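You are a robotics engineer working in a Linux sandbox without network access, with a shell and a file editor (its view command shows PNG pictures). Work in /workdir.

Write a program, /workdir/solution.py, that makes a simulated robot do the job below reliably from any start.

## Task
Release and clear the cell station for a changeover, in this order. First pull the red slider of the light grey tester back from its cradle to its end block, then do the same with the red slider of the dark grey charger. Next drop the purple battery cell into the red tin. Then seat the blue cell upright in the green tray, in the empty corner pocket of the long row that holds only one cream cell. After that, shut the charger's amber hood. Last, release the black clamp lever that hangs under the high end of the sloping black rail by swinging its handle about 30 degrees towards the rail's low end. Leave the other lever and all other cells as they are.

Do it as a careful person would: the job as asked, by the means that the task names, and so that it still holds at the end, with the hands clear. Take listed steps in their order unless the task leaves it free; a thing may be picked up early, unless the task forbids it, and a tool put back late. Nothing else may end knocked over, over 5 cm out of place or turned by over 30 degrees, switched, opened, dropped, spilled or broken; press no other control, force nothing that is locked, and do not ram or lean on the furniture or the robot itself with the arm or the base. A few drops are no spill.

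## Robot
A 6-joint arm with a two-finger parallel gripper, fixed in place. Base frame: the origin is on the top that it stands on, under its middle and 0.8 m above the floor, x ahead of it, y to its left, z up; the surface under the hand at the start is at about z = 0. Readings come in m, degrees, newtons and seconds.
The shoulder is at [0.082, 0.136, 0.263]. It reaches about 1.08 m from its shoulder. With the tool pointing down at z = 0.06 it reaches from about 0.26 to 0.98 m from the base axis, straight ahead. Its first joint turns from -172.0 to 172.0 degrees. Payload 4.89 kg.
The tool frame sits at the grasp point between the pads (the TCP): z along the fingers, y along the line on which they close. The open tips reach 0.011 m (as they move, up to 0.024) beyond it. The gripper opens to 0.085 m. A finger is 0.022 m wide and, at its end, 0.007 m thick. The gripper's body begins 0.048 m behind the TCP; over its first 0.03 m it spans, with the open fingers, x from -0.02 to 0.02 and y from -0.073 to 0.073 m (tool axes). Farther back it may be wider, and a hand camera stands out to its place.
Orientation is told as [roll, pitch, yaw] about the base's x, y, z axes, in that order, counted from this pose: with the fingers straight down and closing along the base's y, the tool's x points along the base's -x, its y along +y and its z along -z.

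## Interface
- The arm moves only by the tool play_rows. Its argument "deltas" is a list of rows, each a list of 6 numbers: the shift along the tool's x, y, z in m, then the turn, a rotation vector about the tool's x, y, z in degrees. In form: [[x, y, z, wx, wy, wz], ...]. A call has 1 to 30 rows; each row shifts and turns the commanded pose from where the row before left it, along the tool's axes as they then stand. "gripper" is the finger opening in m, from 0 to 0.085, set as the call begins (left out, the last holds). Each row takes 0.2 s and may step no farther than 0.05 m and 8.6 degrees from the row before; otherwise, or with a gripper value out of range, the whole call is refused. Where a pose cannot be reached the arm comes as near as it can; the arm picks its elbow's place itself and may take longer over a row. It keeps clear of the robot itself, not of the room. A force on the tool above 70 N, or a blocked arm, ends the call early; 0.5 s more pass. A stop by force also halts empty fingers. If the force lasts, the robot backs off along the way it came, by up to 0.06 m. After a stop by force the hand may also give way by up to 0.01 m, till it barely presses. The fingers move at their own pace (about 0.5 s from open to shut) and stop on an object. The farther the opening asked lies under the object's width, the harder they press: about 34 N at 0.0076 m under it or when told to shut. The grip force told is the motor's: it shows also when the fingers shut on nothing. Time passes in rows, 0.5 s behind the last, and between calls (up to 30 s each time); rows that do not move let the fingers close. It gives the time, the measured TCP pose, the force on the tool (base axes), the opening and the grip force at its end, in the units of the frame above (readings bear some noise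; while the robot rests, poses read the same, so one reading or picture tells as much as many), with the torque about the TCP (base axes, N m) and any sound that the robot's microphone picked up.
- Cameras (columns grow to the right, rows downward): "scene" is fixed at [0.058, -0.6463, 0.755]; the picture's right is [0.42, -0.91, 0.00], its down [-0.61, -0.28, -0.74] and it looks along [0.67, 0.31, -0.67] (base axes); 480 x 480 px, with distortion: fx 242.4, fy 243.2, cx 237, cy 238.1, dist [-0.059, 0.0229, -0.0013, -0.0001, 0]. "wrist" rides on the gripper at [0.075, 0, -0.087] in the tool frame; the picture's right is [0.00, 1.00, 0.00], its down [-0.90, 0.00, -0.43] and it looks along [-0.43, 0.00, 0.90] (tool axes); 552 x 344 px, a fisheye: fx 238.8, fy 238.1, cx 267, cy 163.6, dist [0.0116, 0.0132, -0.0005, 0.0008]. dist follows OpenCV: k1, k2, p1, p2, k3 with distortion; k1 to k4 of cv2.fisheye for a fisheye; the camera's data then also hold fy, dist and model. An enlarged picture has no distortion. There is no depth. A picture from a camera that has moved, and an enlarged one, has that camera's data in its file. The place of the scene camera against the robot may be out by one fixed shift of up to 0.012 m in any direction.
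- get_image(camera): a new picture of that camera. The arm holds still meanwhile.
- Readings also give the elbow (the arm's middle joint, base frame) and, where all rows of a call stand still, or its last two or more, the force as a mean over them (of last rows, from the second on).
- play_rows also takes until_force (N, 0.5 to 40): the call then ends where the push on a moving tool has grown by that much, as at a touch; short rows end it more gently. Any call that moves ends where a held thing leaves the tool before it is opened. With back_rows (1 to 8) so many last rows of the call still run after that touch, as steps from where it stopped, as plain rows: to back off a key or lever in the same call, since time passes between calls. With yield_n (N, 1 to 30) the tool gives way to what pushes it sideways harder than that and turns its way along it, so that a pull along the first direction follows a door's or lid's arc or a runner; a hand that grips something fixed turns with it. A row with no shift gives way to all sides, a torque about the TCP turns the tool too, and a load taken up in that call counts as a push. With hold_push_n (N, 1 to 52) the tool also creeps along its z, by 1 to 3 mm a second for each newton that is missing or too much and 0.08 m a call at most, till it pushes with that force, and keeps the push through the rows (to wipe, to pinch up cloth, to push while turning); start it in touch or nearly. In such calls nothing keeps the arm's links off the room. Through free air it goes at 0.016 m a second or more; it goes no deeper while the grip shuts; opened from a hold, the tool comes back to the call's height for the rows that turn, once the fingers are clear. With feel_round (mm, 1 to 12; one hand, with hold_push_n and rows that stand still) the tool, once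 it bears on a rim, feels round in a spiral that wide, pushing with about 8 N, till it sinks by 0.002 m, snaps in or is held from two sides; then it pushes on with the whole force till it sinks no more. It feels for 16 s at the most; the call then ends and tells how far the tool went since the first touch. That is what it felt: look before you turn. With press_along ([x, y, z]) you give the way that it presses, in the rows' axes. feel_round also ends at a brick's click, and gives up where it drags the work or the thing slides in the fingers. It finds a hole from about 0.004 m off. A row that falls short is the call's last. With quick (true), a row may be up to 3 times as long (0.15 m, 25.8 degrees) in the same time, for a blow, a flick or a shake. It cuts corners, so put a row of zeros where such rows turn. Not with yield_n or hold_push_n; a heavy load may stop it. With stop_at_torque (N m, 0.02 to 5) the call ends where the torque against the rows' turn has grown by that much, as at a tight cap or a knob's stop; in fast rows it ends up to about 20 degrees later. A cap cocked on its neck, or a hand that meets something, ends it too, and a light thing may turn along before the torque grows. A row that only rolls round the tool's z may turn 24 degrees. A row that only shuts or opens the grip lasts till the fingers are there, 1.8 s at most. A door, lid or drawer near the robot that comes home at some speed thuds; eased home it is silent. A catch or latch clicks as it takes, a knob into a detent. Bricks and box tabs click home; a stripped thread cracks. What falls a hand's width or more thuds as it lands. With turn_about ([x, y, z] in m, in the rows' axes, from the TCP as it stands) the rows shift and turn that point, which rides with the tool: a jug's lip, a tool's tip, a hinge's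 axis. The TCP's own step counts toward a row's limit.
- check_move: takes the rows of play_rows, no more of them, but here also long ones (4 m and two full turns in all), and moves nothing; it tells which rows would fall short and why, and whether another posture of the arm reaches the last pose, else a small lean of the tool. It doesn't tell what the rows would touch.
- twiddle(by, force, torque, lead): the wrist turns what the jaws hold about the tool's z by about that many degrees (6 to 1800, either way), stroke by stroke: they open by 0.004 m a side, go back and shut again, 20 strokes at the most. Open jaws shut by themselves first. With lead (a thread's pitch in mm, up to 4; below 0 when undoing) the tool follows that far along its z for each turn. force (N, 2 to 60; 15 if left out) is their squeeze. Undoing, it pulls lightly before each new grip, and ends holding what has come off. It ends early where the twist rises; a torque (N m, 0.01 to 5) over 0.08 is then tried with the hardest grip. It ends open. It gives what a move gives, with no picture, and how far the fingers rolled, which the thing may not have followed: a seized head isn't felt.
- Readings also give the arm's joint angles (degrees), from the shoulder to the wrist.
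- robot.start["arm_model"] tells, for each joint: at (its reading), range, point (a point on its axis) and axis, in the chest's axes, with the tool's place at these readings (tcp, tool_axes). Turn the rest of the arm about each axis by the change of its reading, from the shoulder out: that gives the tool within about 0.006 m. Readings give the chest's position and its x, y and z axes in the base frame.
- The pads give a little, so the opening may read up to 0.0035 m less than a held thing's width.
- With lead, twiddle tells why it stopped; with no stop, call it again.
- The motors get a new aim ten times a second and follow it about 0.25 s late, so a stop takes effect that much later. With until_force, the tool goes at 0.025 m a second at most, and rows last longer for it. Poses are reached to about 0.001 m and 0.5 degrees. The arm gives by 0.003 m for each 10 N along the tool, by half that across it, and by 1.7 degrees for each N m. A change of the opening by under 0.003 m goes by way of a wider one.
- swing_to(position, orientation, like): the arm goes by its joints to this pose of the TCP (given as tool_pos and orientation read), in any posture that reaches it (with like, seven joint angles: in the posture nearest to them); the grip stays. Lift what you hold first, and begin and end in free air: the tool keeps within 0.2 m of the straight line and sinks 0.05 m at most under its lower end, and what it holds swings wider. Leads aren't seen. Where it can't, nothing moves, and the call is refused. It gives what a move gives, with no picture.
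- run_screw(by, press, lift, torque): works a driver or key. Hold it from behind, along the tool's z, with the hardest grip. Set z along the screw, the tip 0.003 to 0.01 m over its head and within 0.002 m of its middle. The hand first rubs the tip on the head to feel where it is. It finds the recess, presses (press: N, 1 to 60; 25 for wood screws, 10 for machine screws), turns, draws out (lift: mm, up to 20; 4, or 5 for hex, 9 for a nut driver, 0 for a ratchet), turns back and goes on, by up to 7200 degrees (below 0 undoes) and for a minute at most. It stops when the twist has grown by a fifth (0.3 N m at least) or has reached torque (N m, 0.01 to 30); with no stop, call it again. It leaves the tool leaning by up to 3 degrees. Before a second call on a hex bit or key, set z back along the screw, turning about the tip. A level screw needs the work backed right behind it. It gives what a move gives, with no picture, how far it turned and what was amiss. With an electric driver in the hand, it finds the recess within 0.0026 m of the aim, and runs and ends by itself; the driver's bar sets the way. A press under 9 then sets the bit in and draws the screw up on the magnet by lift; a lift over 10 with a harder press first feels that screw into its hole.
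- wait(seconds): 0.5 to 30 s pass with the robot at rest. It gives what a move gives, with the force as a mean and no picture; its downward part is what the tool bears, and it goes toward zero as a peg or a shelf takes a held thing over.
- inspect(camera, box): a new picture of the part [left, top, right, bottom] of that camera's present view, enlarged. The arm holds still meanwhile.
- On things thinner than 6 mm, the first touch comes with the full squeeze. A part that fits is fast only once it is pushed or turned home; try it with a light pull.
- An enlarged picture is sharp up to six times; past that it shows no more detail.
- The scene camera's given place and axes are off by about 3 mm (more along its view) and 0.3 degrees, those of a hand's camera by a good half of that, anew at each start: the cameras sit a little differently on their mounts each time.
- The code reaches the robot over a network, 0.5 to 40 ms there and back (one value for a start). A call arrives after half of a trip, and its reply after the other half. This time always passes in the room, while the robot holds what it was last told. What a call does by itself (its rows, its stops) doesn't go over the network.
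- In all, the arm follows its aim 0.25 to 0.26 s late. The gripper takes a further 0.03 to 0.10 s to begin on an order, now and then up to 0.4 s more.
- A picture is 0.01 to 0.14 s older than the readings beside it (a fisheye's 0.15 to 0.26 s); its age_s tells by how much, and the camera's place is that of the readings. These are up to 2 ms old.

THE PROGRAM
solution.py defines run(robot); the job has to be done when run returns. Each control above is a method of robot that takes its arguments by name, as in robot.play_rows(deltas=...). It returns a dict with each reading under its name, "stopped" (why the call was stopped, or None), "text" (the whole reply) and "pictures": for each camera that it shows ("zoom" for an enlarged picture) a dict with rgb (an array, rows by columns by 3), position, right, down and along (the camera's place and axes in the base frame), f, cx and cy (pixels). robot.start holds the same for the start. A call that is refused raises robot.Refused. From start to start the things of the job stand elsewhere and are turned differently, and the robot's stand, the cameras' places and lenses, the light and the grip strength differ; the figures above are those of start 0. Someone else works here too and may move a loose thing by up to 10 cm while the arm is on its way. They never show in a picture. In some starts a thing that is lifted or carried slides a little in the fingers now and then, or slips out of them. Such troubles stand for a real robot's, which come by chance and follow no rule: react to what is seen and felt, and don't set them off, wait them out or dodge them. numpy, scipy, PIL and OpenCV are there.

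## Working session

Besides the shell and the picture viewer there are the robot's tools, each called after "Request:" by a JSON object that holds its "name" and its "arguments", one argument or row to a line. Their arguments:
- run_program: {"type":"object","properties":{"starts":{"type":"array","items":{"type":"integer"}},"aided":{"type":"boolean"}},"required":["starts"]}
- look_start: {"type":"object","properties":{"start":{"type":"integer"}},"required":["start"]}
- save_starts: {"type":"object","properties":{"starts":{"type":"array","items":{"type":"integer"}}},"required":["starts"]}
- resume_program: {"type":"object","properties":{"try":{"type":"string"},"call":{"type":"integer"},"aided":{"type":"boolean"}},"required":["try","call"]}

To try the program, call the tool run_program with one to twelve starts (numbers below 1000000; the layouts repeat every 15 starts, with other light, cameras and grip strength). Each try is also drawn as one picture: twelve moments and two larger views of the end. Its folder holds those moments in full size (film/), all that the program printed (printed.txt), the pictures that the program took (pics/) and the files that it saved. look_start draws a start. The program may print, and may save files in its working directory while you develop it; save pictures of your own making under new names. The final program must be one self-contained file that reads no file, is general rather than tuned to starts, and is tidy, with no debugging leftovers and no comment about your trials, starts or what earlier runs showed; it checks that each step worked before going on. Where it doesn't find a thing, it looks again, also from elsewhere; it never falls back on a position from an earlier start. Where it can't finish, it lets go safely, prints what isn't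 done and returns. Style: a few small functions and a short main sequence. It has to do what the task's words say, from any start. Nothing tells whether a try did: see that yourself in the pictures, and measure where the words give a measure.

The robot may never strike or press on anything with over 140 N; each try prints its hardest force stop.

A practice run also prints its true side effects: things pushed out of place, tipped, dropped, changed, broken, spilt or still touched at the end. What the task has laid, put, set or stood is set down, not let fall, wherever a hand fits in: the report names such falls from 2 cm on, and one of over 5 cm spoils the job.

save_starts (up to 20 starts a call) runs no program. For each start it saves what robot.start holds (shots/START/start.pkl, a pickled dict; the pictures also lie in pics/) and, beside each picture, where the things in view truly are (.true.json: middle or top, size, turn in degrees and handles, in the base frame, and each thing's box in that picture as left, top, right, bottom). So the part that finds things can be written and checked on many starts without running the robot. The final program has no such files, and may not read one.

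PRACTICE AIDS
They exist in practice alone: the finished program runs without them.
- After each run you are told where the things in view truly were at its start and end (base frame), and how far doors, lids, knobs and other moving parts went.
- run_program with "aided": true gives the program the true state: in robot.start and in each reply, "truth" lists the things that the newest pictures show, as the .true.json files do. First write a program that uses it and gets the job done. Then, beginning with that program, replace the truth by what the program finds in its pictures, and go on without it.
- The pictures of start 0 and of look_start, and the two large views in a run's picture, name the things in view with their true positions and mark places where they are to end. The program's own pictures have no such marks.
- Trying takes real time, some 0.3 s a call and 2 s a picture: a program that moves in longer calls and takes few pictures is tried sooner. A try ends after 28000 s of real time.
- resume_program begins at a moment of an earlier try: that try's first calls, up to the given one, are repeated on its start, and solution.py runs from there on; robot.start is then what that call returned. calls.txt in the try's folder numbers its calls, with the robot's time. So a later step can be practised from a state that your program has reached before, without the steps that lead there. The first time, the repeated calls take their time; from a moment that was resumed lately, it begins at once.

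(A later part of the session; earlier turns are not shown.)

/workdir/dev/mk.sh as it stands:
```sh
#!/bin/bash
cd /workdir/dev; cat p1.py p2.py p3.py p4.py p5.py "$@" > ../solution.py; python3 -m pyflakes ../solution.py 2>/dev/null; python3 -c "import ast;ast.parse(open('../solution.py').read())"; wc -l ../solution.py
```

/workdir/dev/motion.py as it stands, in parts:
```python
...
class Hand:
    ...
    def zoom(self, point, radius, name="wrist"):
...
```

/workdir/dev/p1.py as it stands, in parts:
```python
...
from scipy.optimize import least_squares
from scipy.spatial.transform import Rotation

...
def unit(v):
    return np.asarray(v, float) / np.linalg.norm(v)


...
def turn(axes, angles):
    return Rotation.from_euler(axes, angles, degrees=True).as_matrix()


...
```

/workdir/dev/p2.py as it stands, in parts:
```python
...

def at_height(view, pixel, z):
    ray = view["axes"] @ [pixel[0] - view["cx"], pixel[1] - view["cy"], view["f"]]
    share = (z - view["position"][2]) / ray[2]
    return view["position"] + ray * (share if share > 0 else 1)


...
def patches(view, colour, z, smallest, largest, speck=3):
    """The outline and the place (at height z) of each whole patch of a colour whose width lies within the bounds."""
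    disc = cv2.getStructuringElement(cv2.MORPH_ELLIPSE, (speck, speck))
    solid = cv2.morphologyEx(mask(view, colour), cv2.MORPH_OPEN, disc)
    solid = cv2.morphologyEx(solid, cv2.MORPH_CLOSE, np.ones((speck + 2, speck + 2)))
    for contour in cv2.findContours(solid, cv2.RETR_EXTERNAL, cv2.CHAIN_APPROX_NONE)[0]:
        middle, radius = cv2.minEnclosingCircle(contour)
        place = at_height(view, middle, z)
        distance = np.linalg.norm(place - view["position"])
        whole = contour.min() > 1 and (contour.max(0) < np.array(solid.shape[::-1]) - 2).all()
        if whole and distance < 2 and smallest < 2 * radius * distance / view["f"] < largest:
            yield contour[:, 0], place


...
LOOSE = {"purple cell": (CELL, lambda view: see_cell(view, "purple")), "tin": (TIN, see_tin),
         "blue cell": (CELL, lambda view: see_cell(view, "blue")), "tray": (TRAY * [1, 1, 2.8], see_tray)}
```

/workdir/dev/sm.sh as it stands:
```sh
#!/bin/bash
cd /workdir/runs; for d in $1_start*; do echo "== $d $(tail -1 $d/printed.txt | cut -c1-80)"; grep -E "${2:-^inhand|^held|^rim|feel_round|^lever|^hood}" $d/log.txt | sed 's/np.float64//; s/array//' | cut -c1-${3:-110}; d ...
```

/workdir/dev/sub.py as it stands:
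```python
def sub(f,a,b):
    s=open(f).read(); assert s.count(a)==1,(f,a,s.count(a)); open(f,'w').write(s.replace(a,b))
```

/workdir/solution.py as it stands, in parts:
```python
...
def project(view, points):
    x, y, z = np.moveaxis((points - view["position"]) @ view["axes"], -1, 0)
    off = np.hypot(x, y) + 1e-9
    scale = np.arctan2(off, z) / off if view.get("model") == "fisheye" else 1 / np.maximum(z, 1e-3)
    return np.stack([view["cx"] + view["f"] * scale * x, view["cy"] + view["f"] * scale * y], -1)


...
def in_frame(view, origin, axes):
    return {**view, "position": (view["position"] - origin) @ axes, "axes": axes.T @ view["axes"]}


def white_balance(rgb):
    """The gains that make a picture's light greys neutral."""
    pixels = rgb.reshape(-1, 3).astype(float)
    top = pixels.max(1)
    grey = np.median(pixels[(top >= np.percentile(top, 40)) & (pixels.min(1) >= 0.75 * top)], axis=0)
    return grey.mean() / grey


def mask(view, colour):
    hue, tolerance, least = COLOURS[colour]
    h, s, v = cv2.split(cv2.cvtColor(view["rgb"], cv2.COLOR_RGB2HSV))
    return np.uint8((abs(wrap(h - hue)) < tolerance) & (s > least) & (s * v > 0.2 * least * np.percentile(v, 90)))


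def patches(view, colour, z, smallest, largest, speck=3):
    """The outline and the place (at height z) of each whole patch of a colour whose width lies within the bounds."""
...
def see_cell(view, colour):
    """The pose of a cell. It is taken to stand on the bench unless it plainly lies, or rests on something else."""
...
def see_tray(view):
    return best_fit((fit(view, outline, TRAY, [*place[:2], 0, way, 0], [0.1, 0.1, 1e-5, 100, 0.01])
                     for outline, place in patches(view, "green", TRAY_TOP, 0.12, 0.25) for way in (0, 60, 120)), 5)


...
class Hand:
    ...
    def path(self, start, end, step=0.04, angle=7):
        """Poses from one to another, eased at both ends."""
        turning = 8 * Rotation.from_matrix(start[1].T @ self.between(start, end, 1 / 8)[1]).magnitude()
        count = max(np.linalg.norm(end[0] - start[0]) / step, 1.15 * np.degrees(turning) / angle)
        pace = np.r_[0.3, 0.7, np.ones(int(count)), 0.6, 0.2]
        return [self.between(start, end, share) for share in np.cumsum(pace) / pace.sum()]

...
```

View /tmp/a.png

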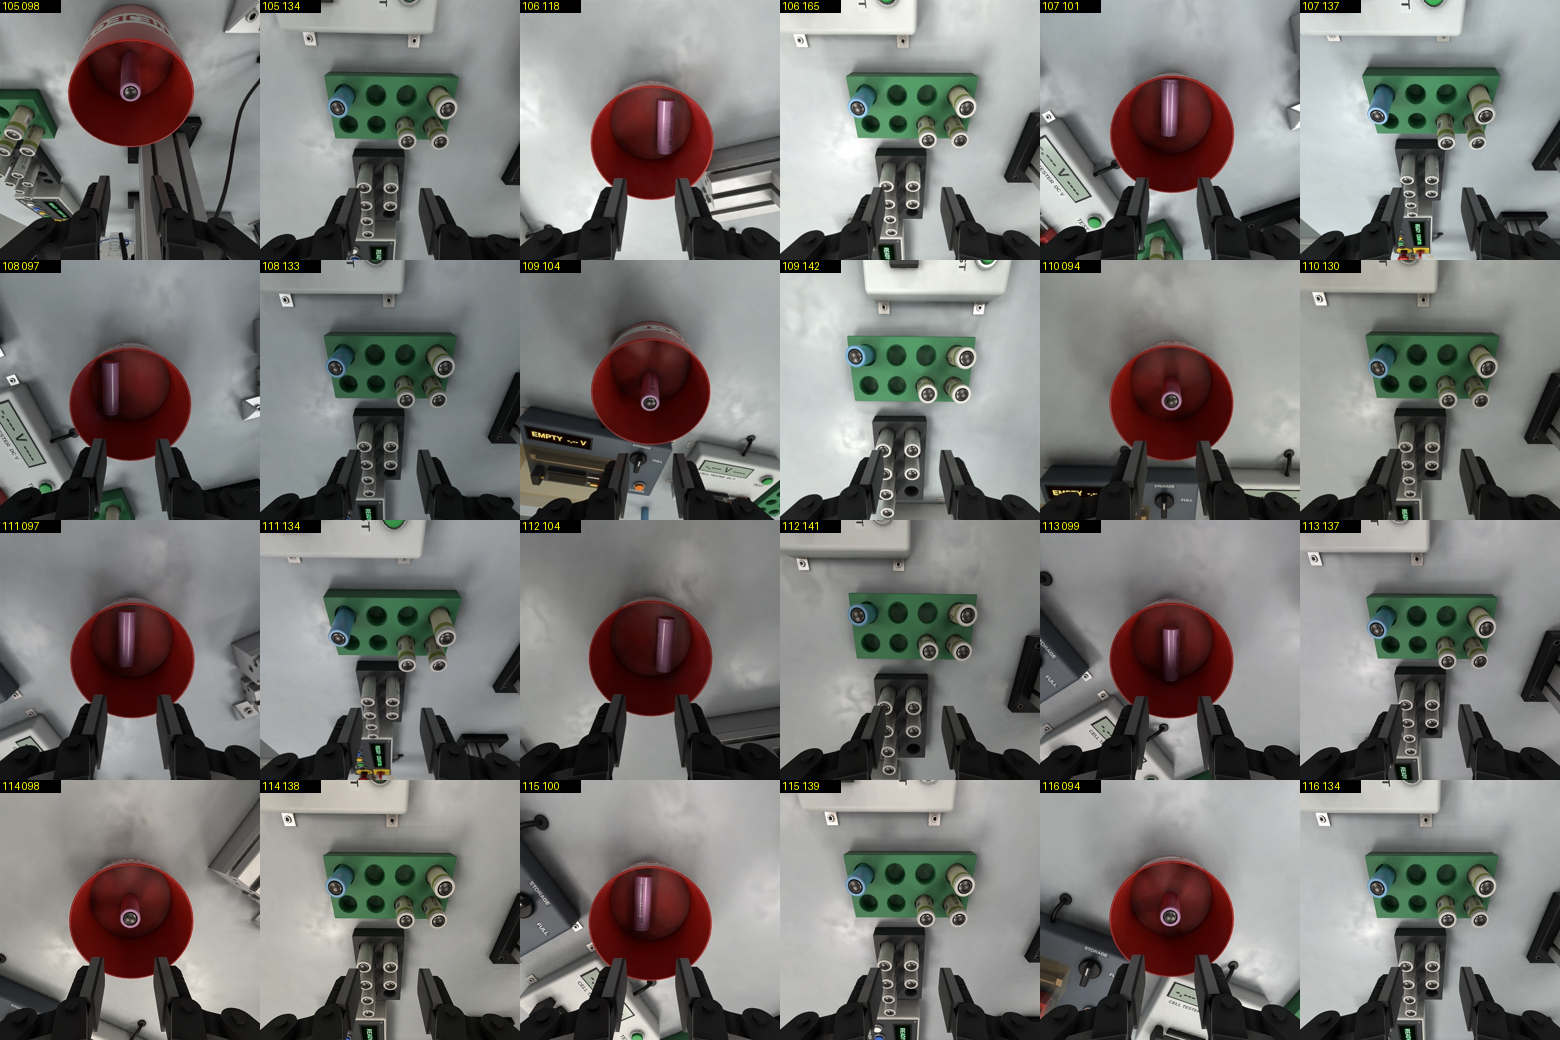

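View /tmp/b.png

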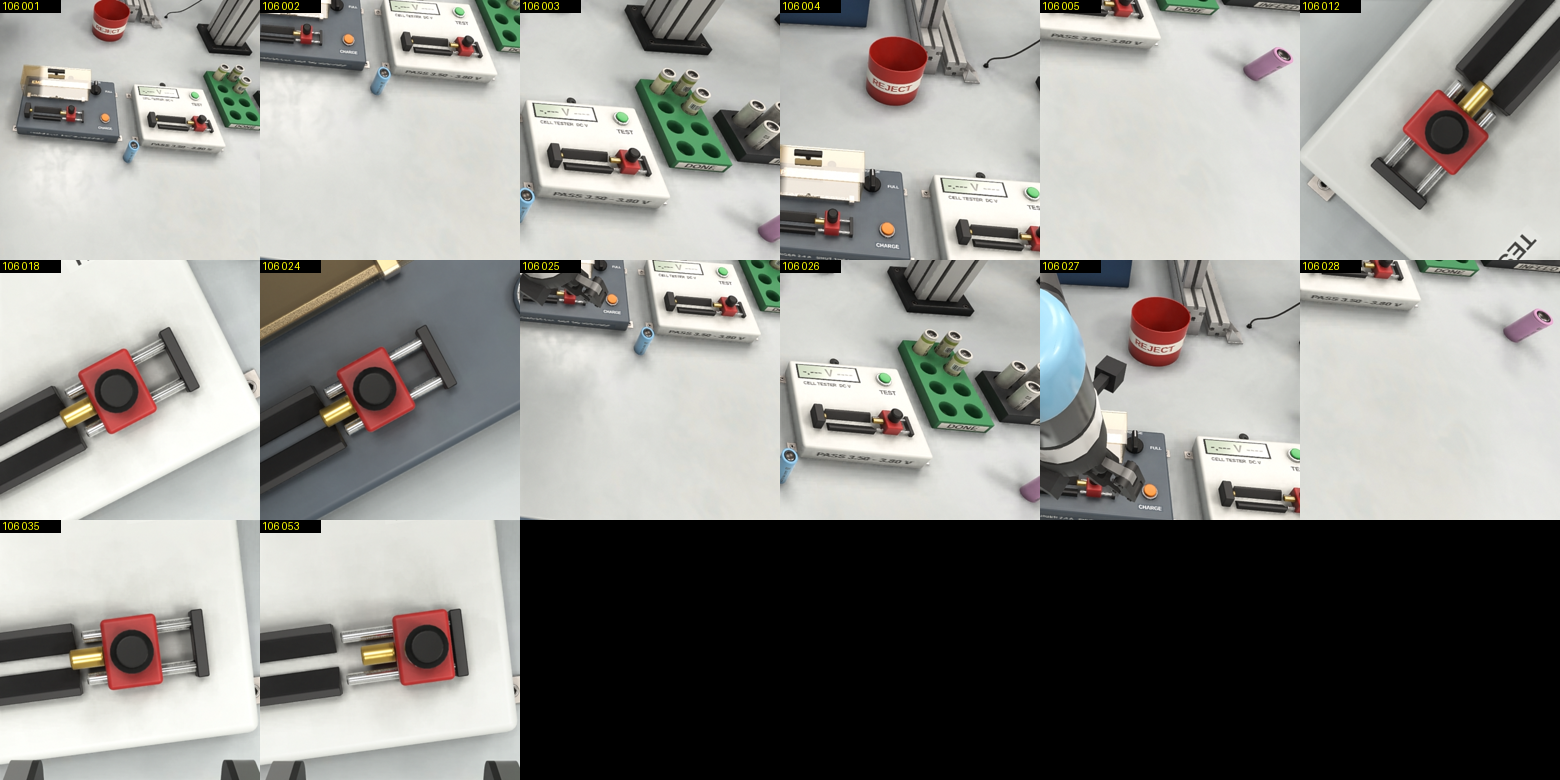

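```bash
cd /workdir/dev; cat ../runs/029_start106/pics/005_zoom.json; echo; cat > /tmp/r.py <<'E'
import sys,json,numpy as np,cv2
sys.path.insert(0,'/workdir')
from solution import *
import solution as S
from PIL import Image
d='/workdir/runs/029_start106/pics/'
def load(n,cam):
    j=json.load(open(d+n+'_zoom.json')); rgb=np.array(Image.open(d+n+'_zoom.png').convert('RGB'))
    g=white_balance(np.array(Image.open(d+'000_%s.png'%cam).convert('RGB')))
    v={**j,'position':np.array(j['position']),'axes':np.c_[j['right'],j['down'],j['along']]}
    v=in_frame(v,np.array([0.707,-0.328,0]),np.eye(3))
    v['rgb']=cv2.GaussianBlur(np.float32(rgb*g/255),(0,0),1.2)
    return v
bf=S.best_fit
def b(fits,limit):
    fits=list(fits); print('   fits',[(round(m,2),np.round(p,3).tolist()) for m,p in sorted(fits,key=lambda f:f[0])[:3]],limit); return bf(fits,limit)
S.best_fit=b
ims=[]
for n,cam in (('005','scene'),('028','scene'),('083','wrist'),('090','wrist')):
    v=load(n,cam); print(n,v['rgb'].shape,[np.round(p,3) for _,p in patches(v,'purple',0.035,0.015,0.095)],[np.round(p,3) for _,p in patches(v,'purple',0.035,0.005,0.3)]); print(see_cell(v,'purple'))
    ims.append(cv2.resize(mask(v,'purple')*255,(400,400)))
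for n,cam in (('003','scene'),('026','scene'),('144','wrist')):
    v=load(n,cam); print(n,[np.round(p,3) for _,p in patches(v,'green',0.026,0.12,0.25)]); print(see_tray(v))
    ims.append(cv2.resize(mask(v,'green')*255,(400,400)))
cv2.imwrite('/tmp/a.png',np.hstack(ims[:4]))
E
python3 /tmp/r.py
```

```text
{"position": [0.3992, -0.6412, 0.608], "right": [0.9956, 0.0934, 0.0], "down": [0.0631, -0.6731, -0.7369], "along": [-0.0688, 0.7336, -0.676], "f": 684.1, "cx": -252.8, "cy": -249.1, "age_s": 0.043}
005 (480, 480, 3) [] [array([ 0.198, -0.065,  0.035])]
   fits [] 1.8
None
028 (480, 480, 3) [] [array([ 0.197, -0.066,  0.035])]
   fits [] 1.8
None
083 (552, 552, 3) [] [array([ 0.193, -0.058,  0.035])]
   fits [] 1.8
None
090 (552, 552, 3) [array([ 0.193, -0.062,  0.035])] [array([ 0.193, -0.062,  0.035])]
   fits [(np.float64(0.62), [0.191, -0.062, 0.035, -23.466, -0.0]), (np.float64(0.89), [0.207, -0.077, 0.018, -15.194, -0.0]), (np.float64(1.02), [0.176, -0.049, 0.05, 317.877, 82.464])] 1.8
[ 1.91131354e-01 -6.20936240e-02  3.49808098e-02 -2.34656276e+01
 -3.28624017e-04]
003 []
   fits [] 5
None
026 []
   fits [] 5
None
144 [array([0.129, 0.113, 0.026])]
   fits [(np.float64(1.57), [0.132, 0.103, -0.0, 1.839, 0.0]), (np.float64(1.58), [0.132, 0.103, -0.0, 1.84, 0.0]), (np.float64(1.58), [0.134, 0.103, -0.0, 180.114, -0.0])] 5
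[ 1.31636681e-01  1.02747403e-01 -3.80773115e-07  1.83921403e+00
  1.66554635e-04]
```

```bash
cd /workdir/dev; cp ../solution.py /tmp/old_solution.py; python3 - <<'E'
from sub import sub
sub('p1.py','from scipy.spatial.transform import Rotation','from scipy.spatial.distance import pdist\nfrom scipy.spatial.transform import Rotation')
sub('p2.py','''        middle, radius = cv2.minEnclosingCircle(contour)
        place = at_height(view, middle, z)
        distance = np.linalg.norm(place - view["position"])
        whole = contour.min() > 1 and (contour.max(0) < np.array(solid.shape[::-1]) - 2).all()
        if whole and distance < 2 and smallest < 2 * radius * distance / view["f"] < largest:
''','''        place = at_height(view, cv2.minEnclosingCircle(contour)[0], z)
        distance = np.linalg.norm(place - view["position"])
        span = pdist([unit(ray(view, pixel)) for pixel in cv2.convexHull(contour)[:, 0]]).max(initial=0)
        whole = contour.min() > 1 and (contour.max(0) < np.array(solid.shape[::-1]) - 2).all()
        if whole and distance < 2 and smallest < span * distance < largest:
''')
sub('p2.py','''def at_height(view, pixel, z):
    ray = view["axes"] @ [pixel[0] - view["cx"], pixel[1] - view["cy"], view["f"]]
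    share = (z - view["position"][2]) / ray[2]
    return view["position"] + ray * (share if share > 0 else 1)
''','''def ray(view, pixel):
    return view["axes"] @ [pixel[0] - view["cx"], pixel[1] - view["cy"], view["f"]]


def at_height(view, pixel, z):
    way = ray(view, pixel)
    share = (z - view["position"][2]) / way[2]
    return view["position"] + way * (share if share > 0 else 1)
''')
E
./mk.sh
cat > cmp.py <<'E'
import sys,json,glob,numpy as np,cv2,time
sys.path.insert(0,'/workdir'); sys.path.insert(0,'/tmp')
import solution as N, old_solution as O
from PIL import Image
from multiprocessing import Pool
T={105:(.707,-.328,0),106:(.707,-.328,0),107:(.268,-.732,-45),108:(.328,.607,90),109:(.607,-.328,0),110:(.707,-.328,0),111:(.268,-.732,-45),112:(.661,.197,45),113:(.707,-.378,0),114:(.697,.233,45),115:(.707,-.328,0),116:(.707,-.378,0)}
def one(st):
    out=[]
    d='/workdir/runs/029_start%d/pics/'%st
    sp=json.load(open(d+'000_scene.json'))['position']
    g={c:N.white_balance(np.array(Image.open(d+'000_%s.png'%c).convert('RGB'))) for c in ('scene','wrist')}
    x,y,a=T[st]
    for f in sorted(glob.glob(d+'*zoom.json')):
        j=json.load(open(f)); cam='scene' if np.allclose(j['position'],sp,atol=1e-3) else 'wrist'
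        rgb=np.array(Image.open(f[:-4]+'png').convert('RGB'))
        v={**j,'position':np.array(j['position']),'axes':np.c_[j['right'],j['down'],j['along']]}
        v=N.in_frame(v,np.array([x,y,0]),N.turn('z',a)); v['rgb']=cv2.GaussianBlur(np.float32(rgb*g[cam]/255),(0,0),1.2)
        for n in N.LOOSE:
            p,q=O.LOOSE[n][1](v),N.LOOSE[n][1](v)
            if (p is None)!=(q is None) or (p is not None and np.abs(p-q)[:3].max()>1e-4):
                w=lambda p:None if p is None else np.round(np.r_[[x,y,0]+N.turn('z',a)@p[:3],p[4]],3).tolist()
                out.append(f'{st} {f[-13:-10]} {cam} {n}: old {w(p)} new {w(q)}')
        for col,z,lo,hi,sk in (('red',.056,.008,.05,3),('orange',.047,.008,.05,3),('green',.047,.008,.05,3),('red',.056,.02,.05,9),('purple',.03,.015,.095,3),('blue',.05,.015,.08,3)):
            p,q=([tuple(np.round(pl[:2],3).tolist()) for _,pl in M.patches(v,col,z,lo,hi,sk)] for M in (O,N))
            if set(p)-set(q) and (cam=='scene' or sk==9 or col in('purple','blue')): out.append(f'   lost {st} {f[-13:-10]} {cam} {col} {sk} {set(p)-set(q)}')
    return out
if __name__=='__main__':
    with Pool(4) as P:
        for o in P.map(one,T): print('\n'.join(o))
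E
time python3 cmp.py | cut -c1-170
```

```text
891 ../solution.py
   lost 105 123 wrist red 9 {(0.079, 0.231)}
106 003 scene tray: old None new [0.847, -0.225, -0.0, 0.0]
106 005 scene purple cell: old None new [0.903, -0.394, 0.035, -0.001]
106 026 scene tray: old None new [0.847, -0.225, 0.0, 0.0]
106 028 scene purple cell: old None new [0.903, -0.393, 0.035, -0.0]
106 083 wrist purple cell: old None new [0.897, -0.388, 0.035, -0.0]
   lost 107 006 scene orange 3 {(-0.28, 0.04)}




   lost 112 003 scene orange 3 {(-0.293, -0.004)}
   lost 113 106 wrist blue 3 {(-0.204, 0.013)}


   lost 116 003 scene red 3 {(-0.204, 0.157)}
   lost 116 004 scene red 3 {(-0.204, 0.157)}
   lost 116 004 scene orange 3 {(-0.339, 0.087)}
real	3m48.740s
user	7m16.997s
sys	0m1.850s
```

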